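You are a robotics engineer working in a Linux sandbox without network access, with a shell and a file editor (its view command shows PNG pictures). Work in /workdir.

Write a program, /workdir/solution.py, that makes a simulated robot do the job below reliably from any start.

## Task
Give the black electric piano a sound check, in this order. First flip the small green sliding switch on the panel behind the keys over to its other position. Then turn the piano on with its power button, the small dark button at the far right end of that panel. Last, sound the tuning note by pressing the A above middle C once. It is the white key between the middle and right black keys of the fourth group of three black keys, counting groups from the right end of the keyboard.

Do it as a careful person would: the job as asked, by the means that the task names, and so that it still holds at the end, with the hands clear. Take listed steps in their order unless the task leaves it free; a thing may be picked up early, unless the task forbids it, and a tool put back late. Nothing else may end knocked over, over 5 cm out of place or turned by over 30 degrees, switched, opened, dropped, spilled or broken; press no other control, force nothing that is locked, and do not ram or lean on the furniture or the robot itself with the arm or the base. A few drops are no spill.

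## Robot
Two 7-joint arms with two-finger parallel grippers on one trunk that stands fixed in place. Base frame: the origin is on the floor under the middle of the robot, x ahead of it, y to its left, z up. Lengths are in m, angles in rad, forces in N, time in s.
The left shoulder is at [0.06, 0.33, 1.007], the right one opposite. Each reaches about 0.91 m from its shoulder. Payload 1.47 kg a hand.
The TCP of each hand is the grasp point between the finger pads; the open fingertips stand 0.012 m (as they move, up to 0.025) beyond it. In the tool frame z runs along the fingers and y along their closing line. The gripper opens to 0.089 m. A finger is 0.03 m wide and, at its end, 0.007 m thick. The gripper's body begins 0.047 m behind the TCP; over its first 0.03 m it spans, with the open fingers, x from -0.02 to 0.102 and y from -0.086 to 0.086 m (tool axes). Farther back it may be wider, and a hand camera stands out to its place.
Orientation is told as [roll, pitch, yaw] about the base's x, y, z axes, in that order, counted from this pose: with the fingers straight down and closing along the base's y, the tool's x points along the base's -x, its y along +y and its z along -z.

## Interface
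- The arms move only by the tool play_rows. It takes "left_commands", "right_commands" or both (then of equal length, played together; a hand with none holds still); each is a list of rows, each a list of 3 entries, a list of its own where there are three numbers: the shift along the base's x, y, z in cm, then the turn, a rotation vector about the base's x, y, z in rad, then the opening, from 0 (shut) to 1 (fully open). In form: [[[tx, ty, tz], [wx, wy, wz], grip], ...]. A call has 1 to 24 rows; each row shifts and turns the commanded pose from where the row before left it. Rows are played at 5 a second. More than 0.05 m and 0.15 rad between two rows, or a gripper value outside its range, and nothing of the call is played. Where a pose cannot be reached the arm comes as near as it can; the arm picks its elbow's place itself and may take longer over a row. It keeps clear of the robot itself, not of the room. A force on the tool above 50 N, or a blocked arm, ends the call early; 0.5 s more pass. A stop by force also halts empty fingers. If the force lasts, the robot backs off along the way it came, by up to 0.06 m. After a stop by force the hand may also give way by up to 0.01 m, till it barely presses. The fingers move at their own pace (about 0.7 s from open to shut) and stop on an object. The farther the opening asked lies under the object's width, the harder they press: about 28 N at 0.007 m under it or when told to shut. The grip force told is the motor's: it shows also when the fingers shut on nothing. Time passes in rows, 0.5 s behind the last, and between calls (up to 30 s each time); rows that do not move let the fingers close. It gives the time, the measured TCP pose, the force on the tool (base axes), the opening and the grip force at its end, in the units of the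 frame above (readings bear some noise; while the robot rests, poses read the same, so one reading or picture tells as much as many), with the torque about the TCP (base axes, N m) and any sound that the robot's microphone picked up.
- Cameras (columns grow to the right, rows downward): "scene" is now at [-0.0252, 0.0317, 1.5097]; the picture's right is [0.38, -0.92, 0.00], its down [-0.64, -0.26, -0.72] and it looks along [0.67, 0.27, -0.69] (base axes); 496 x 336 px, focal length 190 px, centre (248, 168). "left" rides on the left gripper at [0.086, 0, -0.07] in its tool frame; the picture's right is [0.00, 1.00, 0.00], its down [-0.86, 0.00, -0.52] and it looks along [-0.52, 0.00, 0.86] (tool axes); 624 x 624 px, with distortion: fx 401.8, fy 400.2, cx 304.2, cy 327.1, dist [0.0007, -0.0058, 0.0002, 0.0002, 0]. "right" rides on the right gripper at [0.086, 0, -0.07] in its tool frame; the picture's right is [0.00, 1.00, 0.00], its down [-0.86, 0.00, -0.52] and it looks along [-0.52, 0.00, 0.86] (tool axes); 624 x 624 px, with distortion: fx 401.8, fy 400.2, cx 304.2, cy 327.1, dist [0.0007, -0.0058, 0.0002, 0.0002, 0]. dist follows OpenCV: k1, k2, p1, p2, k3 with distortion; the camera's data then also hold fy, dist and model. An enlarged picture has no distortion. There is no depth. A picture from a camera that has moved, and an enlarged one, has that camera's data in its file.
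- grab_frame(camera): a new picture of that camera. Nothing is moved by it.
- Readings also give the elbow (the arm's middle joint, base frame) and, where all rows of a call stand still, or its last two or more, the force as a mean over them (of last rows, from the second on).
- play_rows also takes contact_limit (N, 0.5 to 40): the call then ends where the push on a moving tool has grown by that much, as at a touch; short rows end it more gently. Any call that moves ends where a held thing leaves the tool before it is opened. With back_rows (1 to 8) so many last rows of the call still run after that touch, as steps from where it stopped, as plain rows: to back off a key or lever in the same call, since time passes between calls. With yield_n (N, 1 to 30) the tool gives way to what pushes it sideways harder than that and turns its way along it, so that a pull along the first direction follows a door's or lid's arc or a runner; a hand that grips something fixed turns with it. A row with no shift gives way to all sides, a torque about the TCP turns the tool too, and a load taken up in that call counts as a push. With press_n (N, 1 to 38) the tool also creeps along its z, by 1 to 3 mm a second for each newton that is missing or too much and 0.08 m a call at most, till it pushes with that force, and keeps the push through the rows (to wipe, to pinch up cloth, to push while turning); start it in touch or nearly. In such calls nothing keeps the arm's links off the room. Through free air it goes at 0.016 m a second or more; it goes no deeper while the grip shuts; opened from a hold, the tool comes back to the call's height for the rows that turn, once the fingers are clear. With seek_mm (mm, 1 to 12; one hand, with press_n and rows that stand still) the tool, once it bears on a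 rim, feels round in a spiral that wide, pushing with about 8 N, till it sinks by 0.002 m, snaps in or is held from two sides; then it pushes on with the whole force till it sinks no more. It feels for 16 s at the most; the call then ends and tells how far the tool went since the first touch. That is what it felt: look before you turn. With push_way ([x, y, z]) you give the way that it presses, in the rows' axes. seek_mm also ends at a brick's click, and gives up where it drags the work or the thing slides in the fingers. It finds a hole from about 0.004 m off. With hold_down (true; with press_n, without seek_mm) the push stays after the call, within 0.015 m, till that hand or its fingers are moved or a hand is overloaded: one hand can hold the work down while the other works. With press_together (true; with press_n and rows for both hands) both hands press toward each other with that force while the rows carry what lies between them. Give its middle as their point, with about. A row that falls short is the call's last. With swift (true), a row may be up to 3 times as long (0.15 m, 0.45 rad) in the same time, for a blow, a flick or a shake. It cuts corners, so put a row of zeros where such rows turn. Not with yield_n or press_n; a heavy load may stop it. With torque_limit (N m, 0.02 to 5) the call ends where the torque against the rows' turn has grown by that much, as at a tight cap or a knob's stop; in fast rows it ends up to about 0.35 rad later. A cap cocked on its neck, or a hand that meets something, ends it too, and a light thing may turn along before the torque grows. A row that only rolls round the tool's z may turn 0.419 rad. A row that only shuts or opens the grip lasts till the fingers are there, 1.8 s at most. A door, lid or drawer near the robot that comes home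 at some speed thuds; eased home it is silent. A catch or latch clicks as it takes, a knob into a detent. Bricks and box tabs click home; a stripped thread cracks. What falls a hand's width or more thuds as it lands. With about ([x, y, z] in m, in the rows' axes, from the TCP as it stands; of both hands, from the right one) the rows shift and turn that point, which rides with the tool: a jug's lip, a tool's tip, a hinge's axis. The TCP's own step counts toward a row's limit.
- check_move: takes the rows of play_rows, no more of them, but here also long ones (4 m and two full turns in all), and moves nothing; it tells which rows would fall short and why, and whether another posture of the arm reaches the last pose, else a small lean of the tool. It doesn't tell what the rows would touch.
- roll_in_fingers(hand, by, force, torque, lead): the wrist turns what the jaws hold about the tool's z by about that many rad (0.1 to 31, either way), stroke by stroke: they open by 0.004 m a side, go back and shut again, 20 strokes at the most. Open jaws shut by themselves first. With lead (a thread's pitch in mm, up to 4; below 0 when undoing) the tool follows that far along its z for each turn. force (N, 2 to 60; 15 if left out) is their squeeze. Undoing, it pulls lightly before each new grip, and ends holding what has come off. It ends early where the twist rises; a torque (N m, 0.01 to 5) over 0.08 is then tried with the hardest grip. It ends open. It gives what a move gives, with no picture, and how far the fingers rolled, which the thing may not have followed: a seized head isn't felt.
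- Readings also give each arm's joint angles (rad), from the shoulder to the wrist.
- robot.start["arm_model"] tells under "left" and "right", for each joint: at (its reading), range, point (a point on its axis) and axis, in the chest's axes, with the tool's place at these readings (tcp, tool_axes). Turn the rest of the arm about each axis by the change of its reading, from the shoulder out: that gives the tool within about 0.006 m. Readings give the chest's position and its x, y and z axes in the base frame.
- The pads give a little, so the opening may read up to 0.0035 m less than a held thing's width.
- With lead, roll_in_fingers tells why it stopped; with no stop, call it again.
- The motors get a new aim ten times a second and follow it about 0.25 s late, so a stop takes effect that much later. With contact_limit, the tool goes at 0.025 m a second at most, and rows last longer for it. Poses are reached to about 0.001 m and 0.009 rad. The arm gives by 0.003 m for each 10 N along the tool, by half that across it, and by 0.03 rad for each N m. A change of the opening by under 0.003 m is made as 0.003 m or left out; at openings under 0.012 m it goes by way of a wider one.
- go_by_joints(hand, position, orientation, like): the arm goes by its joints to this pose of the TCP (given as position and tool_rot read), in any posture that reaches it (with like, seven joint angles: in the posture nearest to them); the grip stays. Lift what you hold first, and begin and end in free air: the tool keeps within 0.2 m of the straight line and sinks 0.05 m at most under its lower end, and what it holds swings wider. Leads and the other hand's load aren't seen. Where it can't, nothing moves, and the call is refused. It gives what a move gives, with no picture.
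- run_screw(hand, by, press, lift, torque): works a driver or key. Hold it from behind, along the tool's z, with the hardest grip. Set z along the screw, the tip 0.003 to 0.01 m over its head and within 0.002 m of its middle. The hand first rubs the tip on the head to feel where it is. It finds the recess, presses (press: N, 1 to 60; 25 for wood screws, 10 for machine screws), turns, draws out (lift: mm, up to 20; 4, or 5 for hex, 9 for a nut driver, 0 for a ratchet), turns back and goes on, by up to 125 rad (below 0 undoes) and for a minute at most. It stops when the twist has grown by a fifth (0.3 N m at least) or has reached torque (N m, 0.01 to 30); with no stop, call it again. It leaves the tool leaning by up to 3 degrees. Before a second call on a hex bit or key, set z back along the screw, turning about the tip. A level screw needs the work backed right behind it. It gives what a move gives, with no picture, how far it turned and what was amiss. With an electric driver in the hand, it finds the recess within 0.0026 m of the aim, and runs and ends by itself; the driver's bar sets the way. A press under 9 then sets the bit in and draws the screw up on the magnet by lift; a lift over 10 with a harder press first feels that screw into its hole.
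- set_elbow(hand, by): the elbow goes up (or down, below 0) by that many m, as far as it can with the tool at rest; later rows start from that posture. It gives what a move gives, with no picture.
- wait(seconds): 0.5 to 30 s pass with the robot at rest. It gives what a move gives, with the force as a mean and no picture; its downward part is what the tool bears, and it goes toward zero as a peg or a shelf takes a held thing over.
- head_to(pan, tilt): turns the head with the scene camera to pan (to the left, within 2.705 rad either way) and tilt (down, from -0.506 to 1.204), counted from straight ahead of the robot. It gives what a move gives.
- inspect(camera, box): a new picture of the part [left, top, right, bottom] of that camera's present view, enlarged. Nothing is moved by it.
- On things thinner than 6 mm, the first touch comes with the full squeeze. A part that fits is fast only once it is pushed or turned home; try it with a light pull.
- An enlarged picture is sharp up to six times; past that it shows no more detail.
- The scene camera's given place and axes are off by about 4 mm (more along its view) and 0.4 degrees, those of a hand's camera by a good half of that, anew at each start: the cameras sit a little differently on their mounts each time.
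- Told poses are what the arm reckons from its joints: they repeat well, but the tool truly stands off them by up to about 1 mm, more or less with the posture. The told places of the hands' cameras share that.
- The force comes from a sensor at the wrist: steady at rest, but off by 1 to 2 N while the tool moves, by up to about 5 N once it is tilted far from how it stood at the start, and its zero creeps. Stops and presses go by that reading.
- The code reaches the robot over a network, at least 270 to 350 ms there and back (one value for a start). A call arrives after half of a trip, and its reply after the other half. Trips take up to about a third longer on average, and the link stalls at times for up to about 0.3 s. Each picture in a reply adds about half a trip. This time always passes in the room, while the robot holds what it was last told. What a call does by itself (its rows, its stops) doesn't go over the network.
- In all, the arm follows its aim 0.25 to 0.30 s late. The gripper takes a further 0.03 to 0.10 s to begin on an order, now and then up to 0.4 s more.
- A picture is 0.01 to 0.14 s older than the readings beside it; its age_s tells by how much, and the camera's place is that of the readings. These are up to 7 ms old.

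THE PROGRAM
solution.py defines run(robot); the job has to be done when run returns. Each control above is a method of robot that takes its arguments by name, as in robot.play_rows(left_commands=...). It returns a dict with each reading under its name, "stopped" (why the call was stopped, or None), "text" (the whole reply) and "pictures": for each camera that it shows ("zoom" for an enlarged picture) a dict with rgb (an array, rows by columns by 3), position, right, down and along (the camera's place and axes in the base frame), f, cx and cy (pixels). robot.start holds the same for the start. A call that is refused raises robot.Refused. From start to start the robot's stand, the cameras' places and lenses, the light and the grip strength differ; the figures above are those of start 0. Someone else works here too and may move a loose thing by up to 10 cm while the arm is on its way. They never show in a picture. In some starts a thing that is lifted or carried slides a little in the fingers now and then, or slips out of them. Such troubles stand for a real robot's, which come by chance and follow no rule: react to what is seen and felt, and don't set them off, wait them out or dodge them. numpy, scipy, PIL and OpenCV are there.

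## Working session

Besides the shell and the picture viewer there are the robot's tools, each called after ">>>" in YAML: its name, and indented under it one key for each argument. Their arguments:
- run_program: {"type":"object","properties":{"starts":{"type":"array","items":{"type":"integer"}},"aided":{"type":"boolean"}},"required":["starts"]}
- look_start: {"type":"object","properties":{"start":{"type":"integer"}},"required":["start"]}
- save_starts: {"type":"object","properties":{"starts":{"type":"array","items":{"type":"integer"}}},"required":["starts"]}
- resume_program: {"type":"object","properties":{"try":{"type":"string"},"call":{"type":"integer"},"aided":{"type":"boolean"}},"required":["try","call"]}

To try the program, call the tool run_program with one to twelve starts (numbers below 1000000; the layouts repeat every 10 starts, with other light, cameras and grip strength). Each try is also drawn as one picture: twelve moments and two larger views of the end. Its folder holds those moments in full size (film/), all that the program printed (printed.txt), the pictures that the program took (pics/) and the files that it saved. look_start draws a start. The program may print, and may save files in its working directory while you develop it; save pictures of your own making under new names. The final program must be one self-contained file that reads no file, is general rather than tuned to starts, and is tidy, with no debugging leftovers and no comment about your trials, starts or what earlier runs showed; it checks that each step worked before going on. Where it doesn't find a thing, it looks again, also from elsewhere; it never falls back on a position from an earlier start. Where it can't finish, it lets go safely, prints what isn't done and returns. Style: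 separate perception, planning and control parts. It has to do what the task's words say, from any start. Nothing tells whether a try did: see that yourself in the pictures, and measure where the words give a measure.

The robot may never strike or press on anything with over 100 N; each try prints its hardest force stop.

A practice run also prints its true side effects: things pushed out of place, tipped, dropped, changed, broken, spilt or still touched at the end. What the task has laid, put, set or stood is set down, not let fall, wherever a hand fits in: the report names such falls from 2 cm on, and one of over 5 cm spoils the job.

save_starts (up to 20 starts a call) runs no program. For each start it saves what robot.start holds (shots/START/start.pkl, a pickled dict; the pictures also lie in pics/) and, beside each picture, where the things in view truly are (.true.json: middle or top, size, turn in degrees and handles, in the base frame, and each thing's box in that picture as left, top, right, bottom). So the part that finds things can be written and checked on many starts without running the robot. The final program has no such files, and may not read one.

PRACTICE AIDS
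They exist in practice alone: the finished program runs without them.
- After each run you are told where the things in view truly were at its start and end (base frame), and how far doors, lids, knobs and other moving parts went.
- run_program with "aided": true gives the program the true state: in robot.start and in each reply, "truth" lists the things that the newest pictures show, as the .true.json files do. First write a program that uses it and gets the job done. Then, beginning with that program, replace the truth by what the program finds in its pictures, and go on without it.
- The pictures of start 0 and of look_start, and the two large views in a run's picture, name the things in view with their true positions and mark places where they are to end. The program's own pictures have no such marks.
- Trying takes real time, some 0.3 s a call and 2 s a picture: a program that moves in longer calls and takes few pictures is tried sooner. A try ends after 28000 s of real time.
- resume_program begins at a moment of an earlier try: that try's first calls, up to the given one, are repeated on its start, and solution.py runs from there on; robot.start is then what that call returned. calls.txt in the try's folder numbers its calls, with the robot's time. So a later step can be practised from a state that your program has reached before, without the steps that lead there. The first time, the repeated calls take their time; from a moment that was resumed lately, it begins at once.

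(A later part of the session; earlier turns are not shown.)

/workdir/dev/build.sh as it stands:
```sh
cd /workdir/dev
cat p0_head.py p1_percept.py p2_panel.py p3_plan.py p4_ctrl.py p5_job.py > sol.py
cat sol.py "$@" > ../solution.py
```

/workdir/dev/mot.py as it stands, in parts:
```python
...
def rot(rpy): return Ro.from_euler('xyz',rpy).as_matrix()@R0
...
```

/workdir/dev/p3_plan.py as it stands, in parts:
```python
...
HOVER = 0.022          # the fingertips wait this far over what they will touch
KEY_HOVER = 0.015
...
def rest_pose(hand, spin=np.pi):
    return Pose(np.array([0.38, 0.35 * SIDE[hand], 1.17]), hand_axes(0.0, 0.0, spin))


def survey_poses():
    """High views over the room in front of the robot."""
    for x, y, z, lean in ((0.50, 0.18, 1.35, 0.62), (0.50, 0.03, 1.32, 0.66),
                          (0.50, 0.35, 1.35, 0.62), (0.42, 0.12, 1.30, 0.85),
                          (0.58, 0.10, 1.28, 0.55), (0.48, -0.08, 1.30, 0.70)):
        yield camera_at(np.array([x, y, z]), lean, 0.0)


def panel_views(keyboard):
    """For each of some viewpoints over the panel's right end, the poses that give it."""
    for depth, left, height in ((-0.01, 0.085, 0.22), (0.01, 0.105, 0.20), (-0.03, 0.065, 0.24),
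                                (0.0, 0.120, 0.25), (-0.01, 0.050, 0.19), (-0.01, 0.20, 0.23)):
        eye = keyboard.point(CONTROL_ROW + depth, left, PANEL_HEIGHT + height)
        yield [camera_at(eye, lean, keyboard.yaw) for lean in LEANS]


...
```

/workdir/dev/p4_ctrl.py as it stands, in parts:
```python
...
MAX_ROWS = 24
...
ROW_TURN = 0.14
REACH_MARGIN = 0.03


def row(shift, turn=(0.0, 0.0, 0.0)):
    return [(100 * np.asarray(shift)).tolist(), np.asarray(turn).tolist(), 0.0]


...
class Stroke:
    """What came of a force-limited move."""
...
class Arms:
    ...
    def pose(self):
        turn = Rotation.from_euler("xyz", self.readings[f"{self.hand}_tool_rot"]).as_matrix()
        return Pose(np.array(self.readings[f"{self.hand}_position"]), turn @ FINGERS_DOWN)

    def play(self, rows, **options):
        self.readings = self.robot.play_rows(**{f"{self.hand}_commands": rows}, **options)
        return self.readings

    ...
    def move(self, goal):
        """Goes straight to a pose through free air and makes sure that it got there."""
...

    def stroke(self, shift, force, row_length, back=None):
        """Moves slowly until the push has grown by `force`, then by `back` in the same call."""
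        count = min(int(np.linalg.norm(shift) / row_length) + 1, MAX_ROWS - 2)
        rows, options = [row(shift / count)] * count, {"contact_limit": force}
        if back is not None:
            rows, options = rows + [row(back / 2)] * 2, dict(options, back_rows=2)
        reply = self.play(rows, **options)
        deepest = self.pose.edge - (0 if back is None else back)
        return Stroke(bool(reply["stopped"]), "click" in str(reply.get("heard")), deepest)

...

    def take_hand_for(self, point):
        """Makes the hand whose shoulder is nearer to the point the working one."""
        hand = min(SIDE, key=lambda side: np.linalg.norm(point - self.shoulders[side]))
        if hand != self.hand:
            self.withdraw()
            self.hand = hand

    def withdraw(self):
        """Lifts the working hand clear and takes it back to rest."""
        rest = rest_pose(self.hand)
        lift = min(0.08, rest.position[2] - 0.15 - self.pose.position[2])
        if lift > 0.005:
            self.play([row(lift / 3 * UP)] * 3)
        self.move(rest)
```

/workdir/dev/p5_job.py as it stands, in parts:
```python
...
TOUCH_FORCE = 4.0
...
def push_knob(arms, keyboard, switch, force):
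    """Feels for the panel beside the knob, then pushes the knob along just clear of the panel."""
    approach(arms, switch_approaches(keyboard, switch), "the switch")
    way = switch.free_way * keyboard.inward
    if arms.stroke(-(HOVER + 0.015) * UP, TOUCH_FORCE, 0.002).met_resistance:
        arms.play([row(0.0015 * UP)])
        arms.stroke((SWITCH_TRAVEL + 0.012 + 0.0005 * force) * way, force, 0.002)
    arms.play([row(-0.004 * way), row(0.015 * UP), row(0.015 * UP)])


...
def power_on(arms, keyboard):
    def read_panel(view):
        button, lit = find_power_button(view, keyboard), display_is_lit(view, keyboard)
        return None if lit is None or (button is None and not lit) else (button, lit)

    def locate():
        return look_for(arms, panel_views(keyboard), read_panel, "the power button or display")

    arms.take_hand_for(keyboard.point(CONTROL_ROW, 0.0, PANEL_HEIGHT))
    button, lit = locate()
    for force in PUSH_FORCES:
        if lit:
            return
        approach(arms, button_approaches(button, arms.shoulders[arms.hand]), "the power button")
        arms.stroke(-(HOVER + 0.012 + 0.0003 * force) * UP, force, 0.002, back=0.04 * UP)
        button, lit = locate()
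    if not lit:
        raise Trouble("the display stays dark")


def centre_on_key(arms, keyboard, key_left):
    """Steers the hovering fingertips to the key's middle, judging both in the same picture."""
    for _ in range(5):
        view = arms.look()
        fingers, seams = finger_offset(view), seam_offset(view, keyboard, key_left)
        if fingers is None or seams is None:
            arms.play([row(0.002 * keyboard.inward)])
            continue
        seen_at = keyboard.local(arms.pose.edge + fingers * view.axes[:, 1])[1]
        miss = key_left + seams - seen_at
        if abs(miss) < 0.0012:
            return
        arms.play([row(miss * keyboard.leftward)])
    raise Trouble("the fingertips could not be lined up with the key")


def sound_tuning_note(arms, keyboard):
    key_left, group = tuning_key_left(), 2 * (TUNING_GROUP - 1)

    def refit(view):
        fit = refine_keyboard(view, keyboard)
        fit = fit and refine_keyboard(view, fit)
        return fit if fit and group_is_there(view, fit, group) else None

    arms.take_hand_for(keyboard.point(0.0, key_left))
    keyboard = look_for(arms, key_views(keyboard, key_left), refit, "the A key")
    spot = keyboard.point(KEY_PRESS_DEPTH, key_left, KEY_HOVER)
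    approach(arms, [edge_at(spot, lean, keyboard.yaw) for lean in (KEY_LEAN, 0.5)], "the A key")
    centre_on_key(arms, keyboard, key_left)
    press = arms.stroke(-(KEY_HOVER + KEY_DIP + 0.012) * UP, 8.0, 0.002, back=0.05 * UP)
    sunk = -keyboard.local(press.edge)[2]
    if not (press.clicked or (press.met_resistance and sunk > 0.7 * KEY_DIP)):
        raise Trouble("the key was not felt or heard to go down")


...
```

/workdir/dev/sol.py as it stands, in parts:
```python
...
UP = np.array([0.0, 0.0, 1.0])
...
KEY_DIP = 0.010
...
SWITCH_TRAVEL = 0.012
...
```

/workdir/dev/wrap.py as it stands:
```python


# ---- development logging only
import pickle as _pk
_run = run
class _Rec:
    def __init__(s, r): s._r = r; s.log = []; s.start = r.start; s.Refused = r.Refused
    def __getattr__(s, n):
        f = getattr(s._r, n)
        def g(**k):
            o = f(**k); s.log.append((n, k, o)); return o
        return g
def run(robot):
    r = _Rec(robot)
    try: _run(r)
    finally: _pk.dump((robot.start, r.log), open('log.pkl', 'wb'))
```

>>> run_program:
  starts: [2,4,7]

```text
start 2: the program ran to its end; ended at 79 s after 41 calls; force stops 0; side effects: none; picture: runs/006_start2/film.png
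truly, at the start (base frame, m): piano mode switch middle [0.679, 0.147, 0.867], slid to 0.0 (shut 0.0, open 0.012); piano power button middle [0.674, -0.003, 0.864], slid to -0.0 (shut 0.0, open 0.002); piano a four key middle [0.548, 0.519, 0.82], turned to -0.0 degrees (shut 0.0, open 2.0); piano c eight key middle [0.557, -0.021, 0.82], turned to -0.0 degrees (shut 0.0, open 2.0); piano b seven key middle [0.552, 0.0, 0.82], turned to -0.0 degrees (shut 0.0, open 2.0); piano a seven key middle [0.544, 0.026, 0.82], turned to -0.0 degrees (shut 0.0, open 2.0); piano a sharp seven key middle [0.583, 0.014, 0.827], turned to -0.0 degrees (shut 0.0, open 2.0); piano g seven key middle [0.544, 0.049, 0.82], turned to -0.0 degrees (shut 0.0, open 2.0); piano g sharp seven key middle [0.583, 0.037, 0.827], turned to -0.0 degrees (shut 0.0, open 2.0); piano d five key middle [0.547, 0.449, 0.82], turned to -0.0 degrees (shut 0.0, open 2.0); piano e five key middle [0.555, 0.423, 0.82], turned to -0.0 degrees (shut 0.0, open 2.0); piano g five key middle [0.547, 0.378, 0.82], turned to -0.0 degrees (shut 0.0, open 2.0); piano f five key middle [0.555, 0.403, 0.82], turned to -0.0 degrees (shut 0.0, open 2.0); piano f sharp seven key middle [0.584, 0.061, 0.827], turned to -0.0 degrees (shut 0.0, open 2.0); piano f seven key middle [0.552, 0.074, 0.82], turned to -0.0 degrees (shut 0.0, open 2.0); piano c five key middle [0.555, 0.474, 0.82], turned to -0.0 degrees (shut 0.0, open 2.0)
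truly, at the end (base frame, m): piano a four key middle [0.548, 0.519, 0.82], turned to -0.0 degrees (shut 0.0, open 2.0); piano a five key middle [0.546, 0.355, 0.82], turned to -0.0 degrees (shut 0.0, open 2.0); piano g five key middle [0.547, 0.378, 0.82], turned to -0.0 degrees (shut 0.0, open 2.0); piano b five key middle [0.554, 0.329, 0.82], turned to -0.0 degrees (shut 0.0, open 2.0); piano d six key middle [0.546, 0.284, 0.82], turned to -0.0 degrees (shut 0.0, open 2.0); piano c six key middle [0.554, 0.309, 0.82], turned to -0.0 degrees (shut 0.0, open 2.0); piano f five key middle [0.555, 0.403, 0.82], turned to -0.0 degrees (shut 0.0, open 2.0); piano e five key middle [0.555, 0.423, 0.82], turned to -0.0 degrees (shut 0.0, open 2.0); piano a sharp five key middle [0.586, 0.343, 0.827], turned to -0.0 degrees (shut 0.0, open 2.0); piano d five key middle [0.547, 0.449, 0.82], turned to -0.0 degrees (shut 0.0, open 2.0); piano g sharp five key middle [0.586, 0.366, 0.827], turned to -0.0 degrees (shut 0.0, open 2.0); piano e six key middle [0.554, 0.259, 0.82], turned to -0.0 degrees (shut 0.0, open 2.0); piano f sharp five key middle [0.586, 0.39, 0.827], turned to -0.0 degrees (shut 0.0, open 2.0); piano c sharp six key middle [0.585, 0.296, 0.827], turned to -0.0 degrees (shut 0.0, open 2.0); piano f six key middle [0.554, 0.239, 0.82], turned to -0.0 degrees (shut 0.0, open 2.0); piano d sharp six key middle [0.585, 0.272, 0.827], turned to -0.0 degrees (shut 0.0, open 2.0)
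truly, parts that move: piano mode switch slides from 0 (shut) to 12 (open) mm: 0 at the start, 0 to 12 on the way, 12 at the end; piano power button slides from 0 (shut) to 2 (open) mm: -0 at the start, -0 to -0 on the way, -0 at the end; piano a four key turns from 0 (shut) to 2 (open) degrees: -0 at the start, -0 to -0 on the way, -0 at the end; piano c eight key turns from 0 (shut) to 2 (open) degrees: -0 at the start, -0 to -0 on the way, -0 at the end; piano b seven key turns from 0 (shut) to 2 (open) degrees: -0 at the start, -0 to -0 on the way, -0 at the end; piano a seven key turns from 0 (shut) to 2 (open) degrees: -0 at the start, -0 to -0 on the way, -0 at the end; piano a sharp seven key turns from 0 (shut) to 2 (open) degrees: -0 at the start, -0 to -0 on the way, -0 at the end; piano g seven key turns from 0 (shut) to 2 (open) degrees: -0 at the start, -0 to -0 on the way, -0 at the end
The sound check is done.

start 4: the program ran to its end; ended at 85 s after 46 calls; force stops 0; side effects: none; picture: runs/006_start4/film.png
truly, at the start (base frame, m): piano mode switch middle [0.794, 0.027, 0.867], slid to 0.0 (shut 0.0, open 0.012); piano power button middle [0.778, -0.122, 0.864], slid to -0.0 (shut 0.0, open 0.002); piano a four key middle [0.689, 0.408, 0.82], turned to -0.0 degrees (shut 0.0, open 2.0); piano a seven key middle [0.65, -0.084, 0.82], turned to -0.0 degrees (shut 0.0, open 2.0); piano g seven key middle [0.652, -0.061, 0.82], turned to -0.0 degrees (shut 0.0, open 2.0); piano b seven key middle [0.656, -0.11, 0.82], turned to -0.0 degrees (shut 0.0, open 2.0); piano c eight key middle [0.66, -0.132, 0.82], turned to -0.0 degrees (shut 0.0, open 2.0); piano f seven key middle [0.662, -0.036, 0.82], turned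 to -0.0 degrees (shut 0.0, open 2.0); piano e seven key middle [0.664, -0.017, 0.82], turned to -0.0 degrees (shut 0.0, open 2.0); piano d seven key middle [0.658, 0.009, 0.82], turned to -0.0 degrees (shut 0.0, open 2.0); piano a sharp seven key middle [0.689, -0.099, 0.827], turned to -0.0 degrees (shut 0.0, open 2.0); piano g sharp seven key middle [0.691, -0.076, 0.827], turned to -0.0 degrees (shut 0.0, open 2.0); piano f sharp seven key middle [0.693, -0.052, 0.827], turned to -0.0 degrees (shut 0.0, open 2.0)
truly, at the end (base frame, m): piano a four key middle [0.689, 0.408, 0.82], turned to -0.0 degrees (shut 0.0, open 2.0)
truly, parts that move: piano mode switch slides from 0 (shut) to 12 (open) mm: 0 at the start, 0 to 12 on the way, 12 at the end; piano power button slides from 0 (shut) to 2 (open) mm: -0 at the start, -0 to -0 on the way, -0 at the end; piano a four key turns from 0 (shut) to 2 (open) degrees: -0 at the start, -0 to -0 on the way, -0 at the end; piano a seven key turns from 0 (shut) to 2 (open) degrees: -0 at the start, -0 to -0 on the way, -0 at the end; piano g seven key turns from 0 (shut) to 2 (open) degrees: -0 at the start, -0 to -0 on the way, -0 at the end; piano b seven key turns from 0 (shut) to 2 (open) degrees: -0 at the start, -0 to -0 on the way, -0 at the end; piano c eight key turns from 0 (shut) to 2 (open) degrees: -0 at the start, -0 to -0 on the way, -0 at the end; piano f seven key turns from 0 (shut) to 2 (open) degrees: -0 at the start, -0 to -0 on the way, -0 at the end
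The sound check is done.

start 7: the program ran to its end; ended at 72 s after 42 calls; force stops 0; side effects: none; picture: runs/006_start7/film.png
truly, at the start (base frame, m): piano mode switch middle [0.774, 0.208, 0.867], slid to 0.0 (shut 0.0, open 0.012); piano a four key middle [0.597, 0.561, 0.82], turned to -0.0 degrees (shut 0.0, open 2.0)
truly, at the end (base frame, m): piano a four key middle [0.597, 0.561, 0.82], turned to -0.0 degrees (shut 0.0, open 2.0); piano a five key middle [0.616, 0.398, 0.82], turned to -0.0 degrees (shut 0.0, open 2.0); piano g five key middle [0.613, 0.421, 0.82], turned to -0.0 degrees (shut 0.0, open 2.0); piano d six key middle [0.625, 0.328, 0.82], turned to -0.0 degrees (shut 0.0, open 2.0); piano b five key middle [0.627, 0.373, 0.82], turned to -0.0 degrees (shut 0.0, open 2.0); piano c six key middle [0.63, 0.354, 0.82], turned to -0.0 degrees (shut 0.0, open 2.0); piano f five key middle [0.619, 0.447, 0.82], turned to -0.0 degrees (shut 0.0, open 2.0); piano e six key middle [0.636, 0.303, 0.82], turned to -0.0 degrees (shut 0.0, open 2.0); piano e five key middle [0.616, 0.467, 0.82], turned to -0.0 degrees (shut 0.0, open 2.0); piano d five key middle [0.605, 0.491, 0.82], turned to -0.0 degrees (shut 0.0, open 2.0); piano f six key middle [0.638, 0.284, 0.82], turned to -0.0 degrees (shut 0.0, open 2.0); piano g six key middle [0.633, 0.258, 0.82], turned to -0.0 degrees (shut 0.0, open 2.0); piano a sharp five key middle [0.657, 0.391, 0.827], turned to -0.0 degrees (shut 0.0, open 2.0); piano g sharp five key middle [0.654, 0.414, 0.827], turned to -0.0 degrees (shut 0.0, open 2.0); piano c sharp six key middle [0.663, 0.344, 0.827], turned to -0.0 degrees (shut 0.0, open 2.0); piano f sharp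 five key middle [0.651, 0.437, 0.827], turned to -0.0 degrees (shut 0.0, open 2.0)
truly, parts that move: piano mode switch slides from 0 (shut) to 12 (open) mm: 0 at the start, 0 to 12 on the way, 12 at the end; piano a four key turns from 0 (shut) to 2 (open) degrees: -0 at the start, -0 to -0 on the way, -0 at the end; piano a five key turns from 0 (shut) to 2 (open) degrees: -0 at the start, -0 to -0 on the way, -0 at the end; piano g five key turns from 0 (shut) to 2 (open) degrees: -0 at the start, -0 to -0 on the way, -0 at the end; piano d six key turns from 0 (shut) to 2 (open) degrees: -0 at the start, -0 to -0 on the way, -0 at the end; piano b five key turns from 0 (shut) to 2 (open) degrees: -0 at the start, -0 to -0 on the way, -0 at the end; piano c six key turns from 0 (shut) to 2 (open) degrees: -0 at the start, -0 to -0 on the way, -0 at the end; piano f five key turns from 0 (shut) to 2 (open) degrees: -0 at the start, -0 to -0 on the way, -0 at the end
The sound check is done.
```

```bash
cd /workdir; cat > dev/lg.py <<'E'
import pickle,sys,numpy as np,cv2
from mot import rot
def load(run): return pickle.load(open(run+'/log.pkl','rb'))
def strokes(run):
    st,L=load(run)
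    for i,(n,k,o) in enumerate(L):
        if n=='play_rows' and ('contact_limit' in k or o.get('heard') or o['stopped']):
            h='left' if 'left_commands' in k else 'right'
            e=np.array(o[h+'_position'])+rot(o[h+'_tool_rot'])@[-.015,0,.025]
            print(' ',i+1,h,k.get('contact_limit'),len(k[h+'_commands']),np.round(e,4),o[h+'_contact_force'],o.get('heard'),(o['stopped'] or '')[:150])
def sheet(runs,size=300,out='/tmp/a.png'):
    R=[]
    for r in runs:
        st,L=load(r); R.append([cv2.resize(list(o['pictures'].values())[0]['rgb'][:,:,::-1],(size,size),interpolation=cv2.INTER_AREA) for n,k,o in L if o.get('pictures')])
    n=max(map(len,R)); cv2.imwrite(out,np.vstack([np.hstack(r+[r[0]*0]*(n-len(r))) for r in R]))
if __name__=='__main__':
    for r in sys.argv[1:]: print(r); strokes(r)
    sheet(sys.argv[1:],240)
E
cd dev; python lg.py ../runs/006*
```

```text
../runs/006_start2
  13 left 4.0 19 [0.6488 0.1474 0.8614] [-0.6, 0.2, 0.2] None stopped in row 15 (left hand): the force on the tool changed by as much as was asked; the commanded pose now lies on the row's line, as far along as t
  15 left 10.0 15 [0.6718 0.148  0.8635] [-1.0, 0.4, 0.5] click stopped in row 15 (left hand): the force on the tool changed by as much as was asked; the commanded pose now lies on the row's line, as far along as t
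  27 right 10.0 21 [ 0.6752 -0.0038  0.9017] [0.3, 0.6, 0.4] click 
  39 left 8.0 21 [0.5007 0.5192 0.869 ] [0.0, 0.4, -0.2] click 
../runs/006_start4
  16 left 4.0 19 [0.7638 0.0272 0.8613] [-0.8, 0.6, -0.5] None stopped in row 16 (left hand): the force on the tool changed by as much as was asked; the commanded pose now lies on the row's line, as far along as t
  18 left 10.0 15 [0.7882 0.0276 0.8645] [-1.2, 0.4, 0.7] click stopped in row 15 (left hand): the force on the tool changed by as much as was asked; the commanded pose now lies on the row's line, as far along as t
  30 right 10.0 21 [ 0.7792 -0.1259  0.895 ] [0.0, -0.1, -0.3] click 
  44 left 8.0 21 [0.6421 0.411  0.8684] [-0.5, 0.2, -1.0] click 
../runs/006_start7
  13 left 4.0 19 [0.7468 0.2067 0.8616] [0.5, 0.6, 0.3] None stopped in row 13 (left hand): the force on the tool changed by as much as was asked; the commanded pose now lies on the row's line, as far along as t
  15 left 10.0 15 [0.7668 0.2102 0.8638] [0.0, 0.5, 1.5] click stopped in row 14 (left hand): the force on the tool changed by as much as was asked; the commanded pose now lies on the row's line, as far along as t
  26 left 10.0 21 [0.7885 0.062  0.9024] [0.8, 0.4, -0.2] click 
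  40 left 8.0 21 [0.5502 0.555  0.8686] [0.4, 0.2, -0.3] click 
```

View /tmp/a.png

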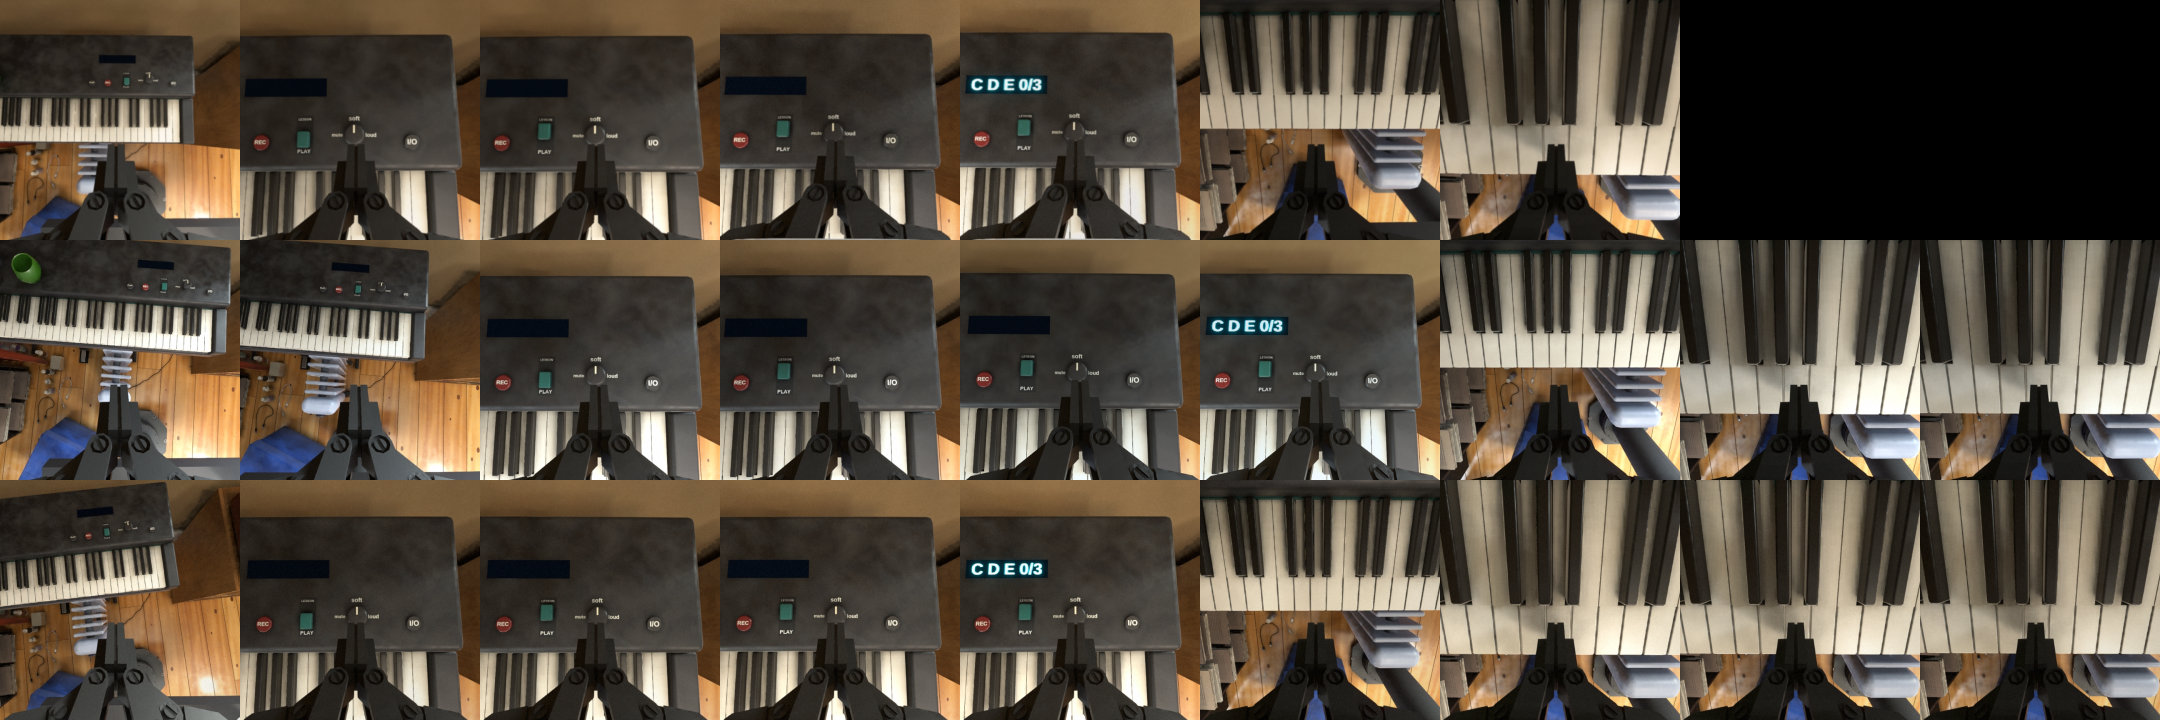

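```bash
cd /workdir/dev; python - <<'E'
import re
def sub(f,a,b):
    s=open(f).read(); assert s.count(a)==1,(f,a,s.count(a)); open(f,'w').write(s.replace(a,b))
s=open('p4_ctrl.py').read()
i=s.index('    def stroke('); j=s.index('    def take_hand_for')
s=s[:i]+'''    def stroke(self, way, length, force):
        """Moves slowly along `way` until the push has grown by `force`.

        Whatever is to be pushed must be met, and at the end of its travel, within `length`.
        """
        length += force * ARM_GIVE
        count = min(int(length / STROKE_ROW) + 1, MAX_ROWS)
        reply = self.play([row(length / count * way)] * count, contact_limit=force)
        return Stroke(bool(reply["stopped"]), "click" in str(reply.get("heard")), self.pose.edge)

    def lift(self, height):
        self.play([row(height / 3 * UP)] * 3)

    def get_ready(self):
        """Brings both hands to rest, turning each wrist toward the middle of its range."""
        for hand in ("right", "left"):
            self.hand = hand
            model = self.robot.start["arm_model"][hand]
            way = -np.sign(model["at"][-1] * model["axis"][-1][2])
            self.move(rest_pose(hand, way * np.pi / 2))
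            self.move(rest_pose(hand))

'''+s[j:]
open('p4_ctrl.py','w').write(s)
sub('p4_ctrl.py',"REACH_MARGIN = 0.03\n","STROKE_ROW = 0.002\nARM_GIVE = 0.001       # m for each N, with the arm reaching far out\nREACH_MARGIN = 0.03\n")
sub('p4_ctrl.py',"            self.play([row(lift / 3 * UP)] * 3)\n","            self.lift(lift)\n")
sub('p5_job.py',"arms.stroke(-(HOVER + 0.015) * UP, TOUCH_FORCE, 0.002)","arms.stroke(-UP, HOVER + 0.015, TOUCH_FORCE)")
sub('p5_job.py',"arms.stroke((SWITCH_TRAVEL + 0.012 + 0.0005 * force) * way, force, 0.002)","arms.stroke(way, SWITCH_TRAVEL + 0.014, force)")
sub('p5_job.py',"arms.stroke(-(HOVER + 0.012 + 0.0003 * force) * UP, force, 0.002, back=0.04 * UP)","arms.stroke(-UP, HOVER + 0.014, force)\n        arms.lift(0.05)")
sub('p5_job.py',"press = arms.stroke(-(KEY_HOVER + KEY_DIP + 0.012) * UP, 8.0, 0.002, back=0.05 * UP)","press = arms.stroke(-UP, KEY_HOVER + KEY_DIP + 0.010, 8.0)\n    arms.lift(0.05)")
sub('p5_job.py',"    for _ in range(5):\n","    for tolerance in np.linspace(0.0012, 0.003, 6):\n")
sub('p5_job.py',"abs(miss) < 0.0012","abs(miss) < tolerance")
sub('p3_plan.py',"(0.50, 0.18, 1.35, 0.62), (0.50, 0.03, 1.32, 0.66)","(0.50, 0.12, 1.35, 0.62), (0.52, 0.02, 1.31, 0.66)")
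sub('p3_plan.py',"((-0.01, 0.085, 0.22), (0.01, 0.105, 0.20), (-0.03, 0.065, 0.24),","((-0.01, 0.100, 0.22), (0.01, 0.115, 0.20), (-0.03, 0.075, 0.25),")
E
sh build.sh wrap.py
```

```text
(no output)
```

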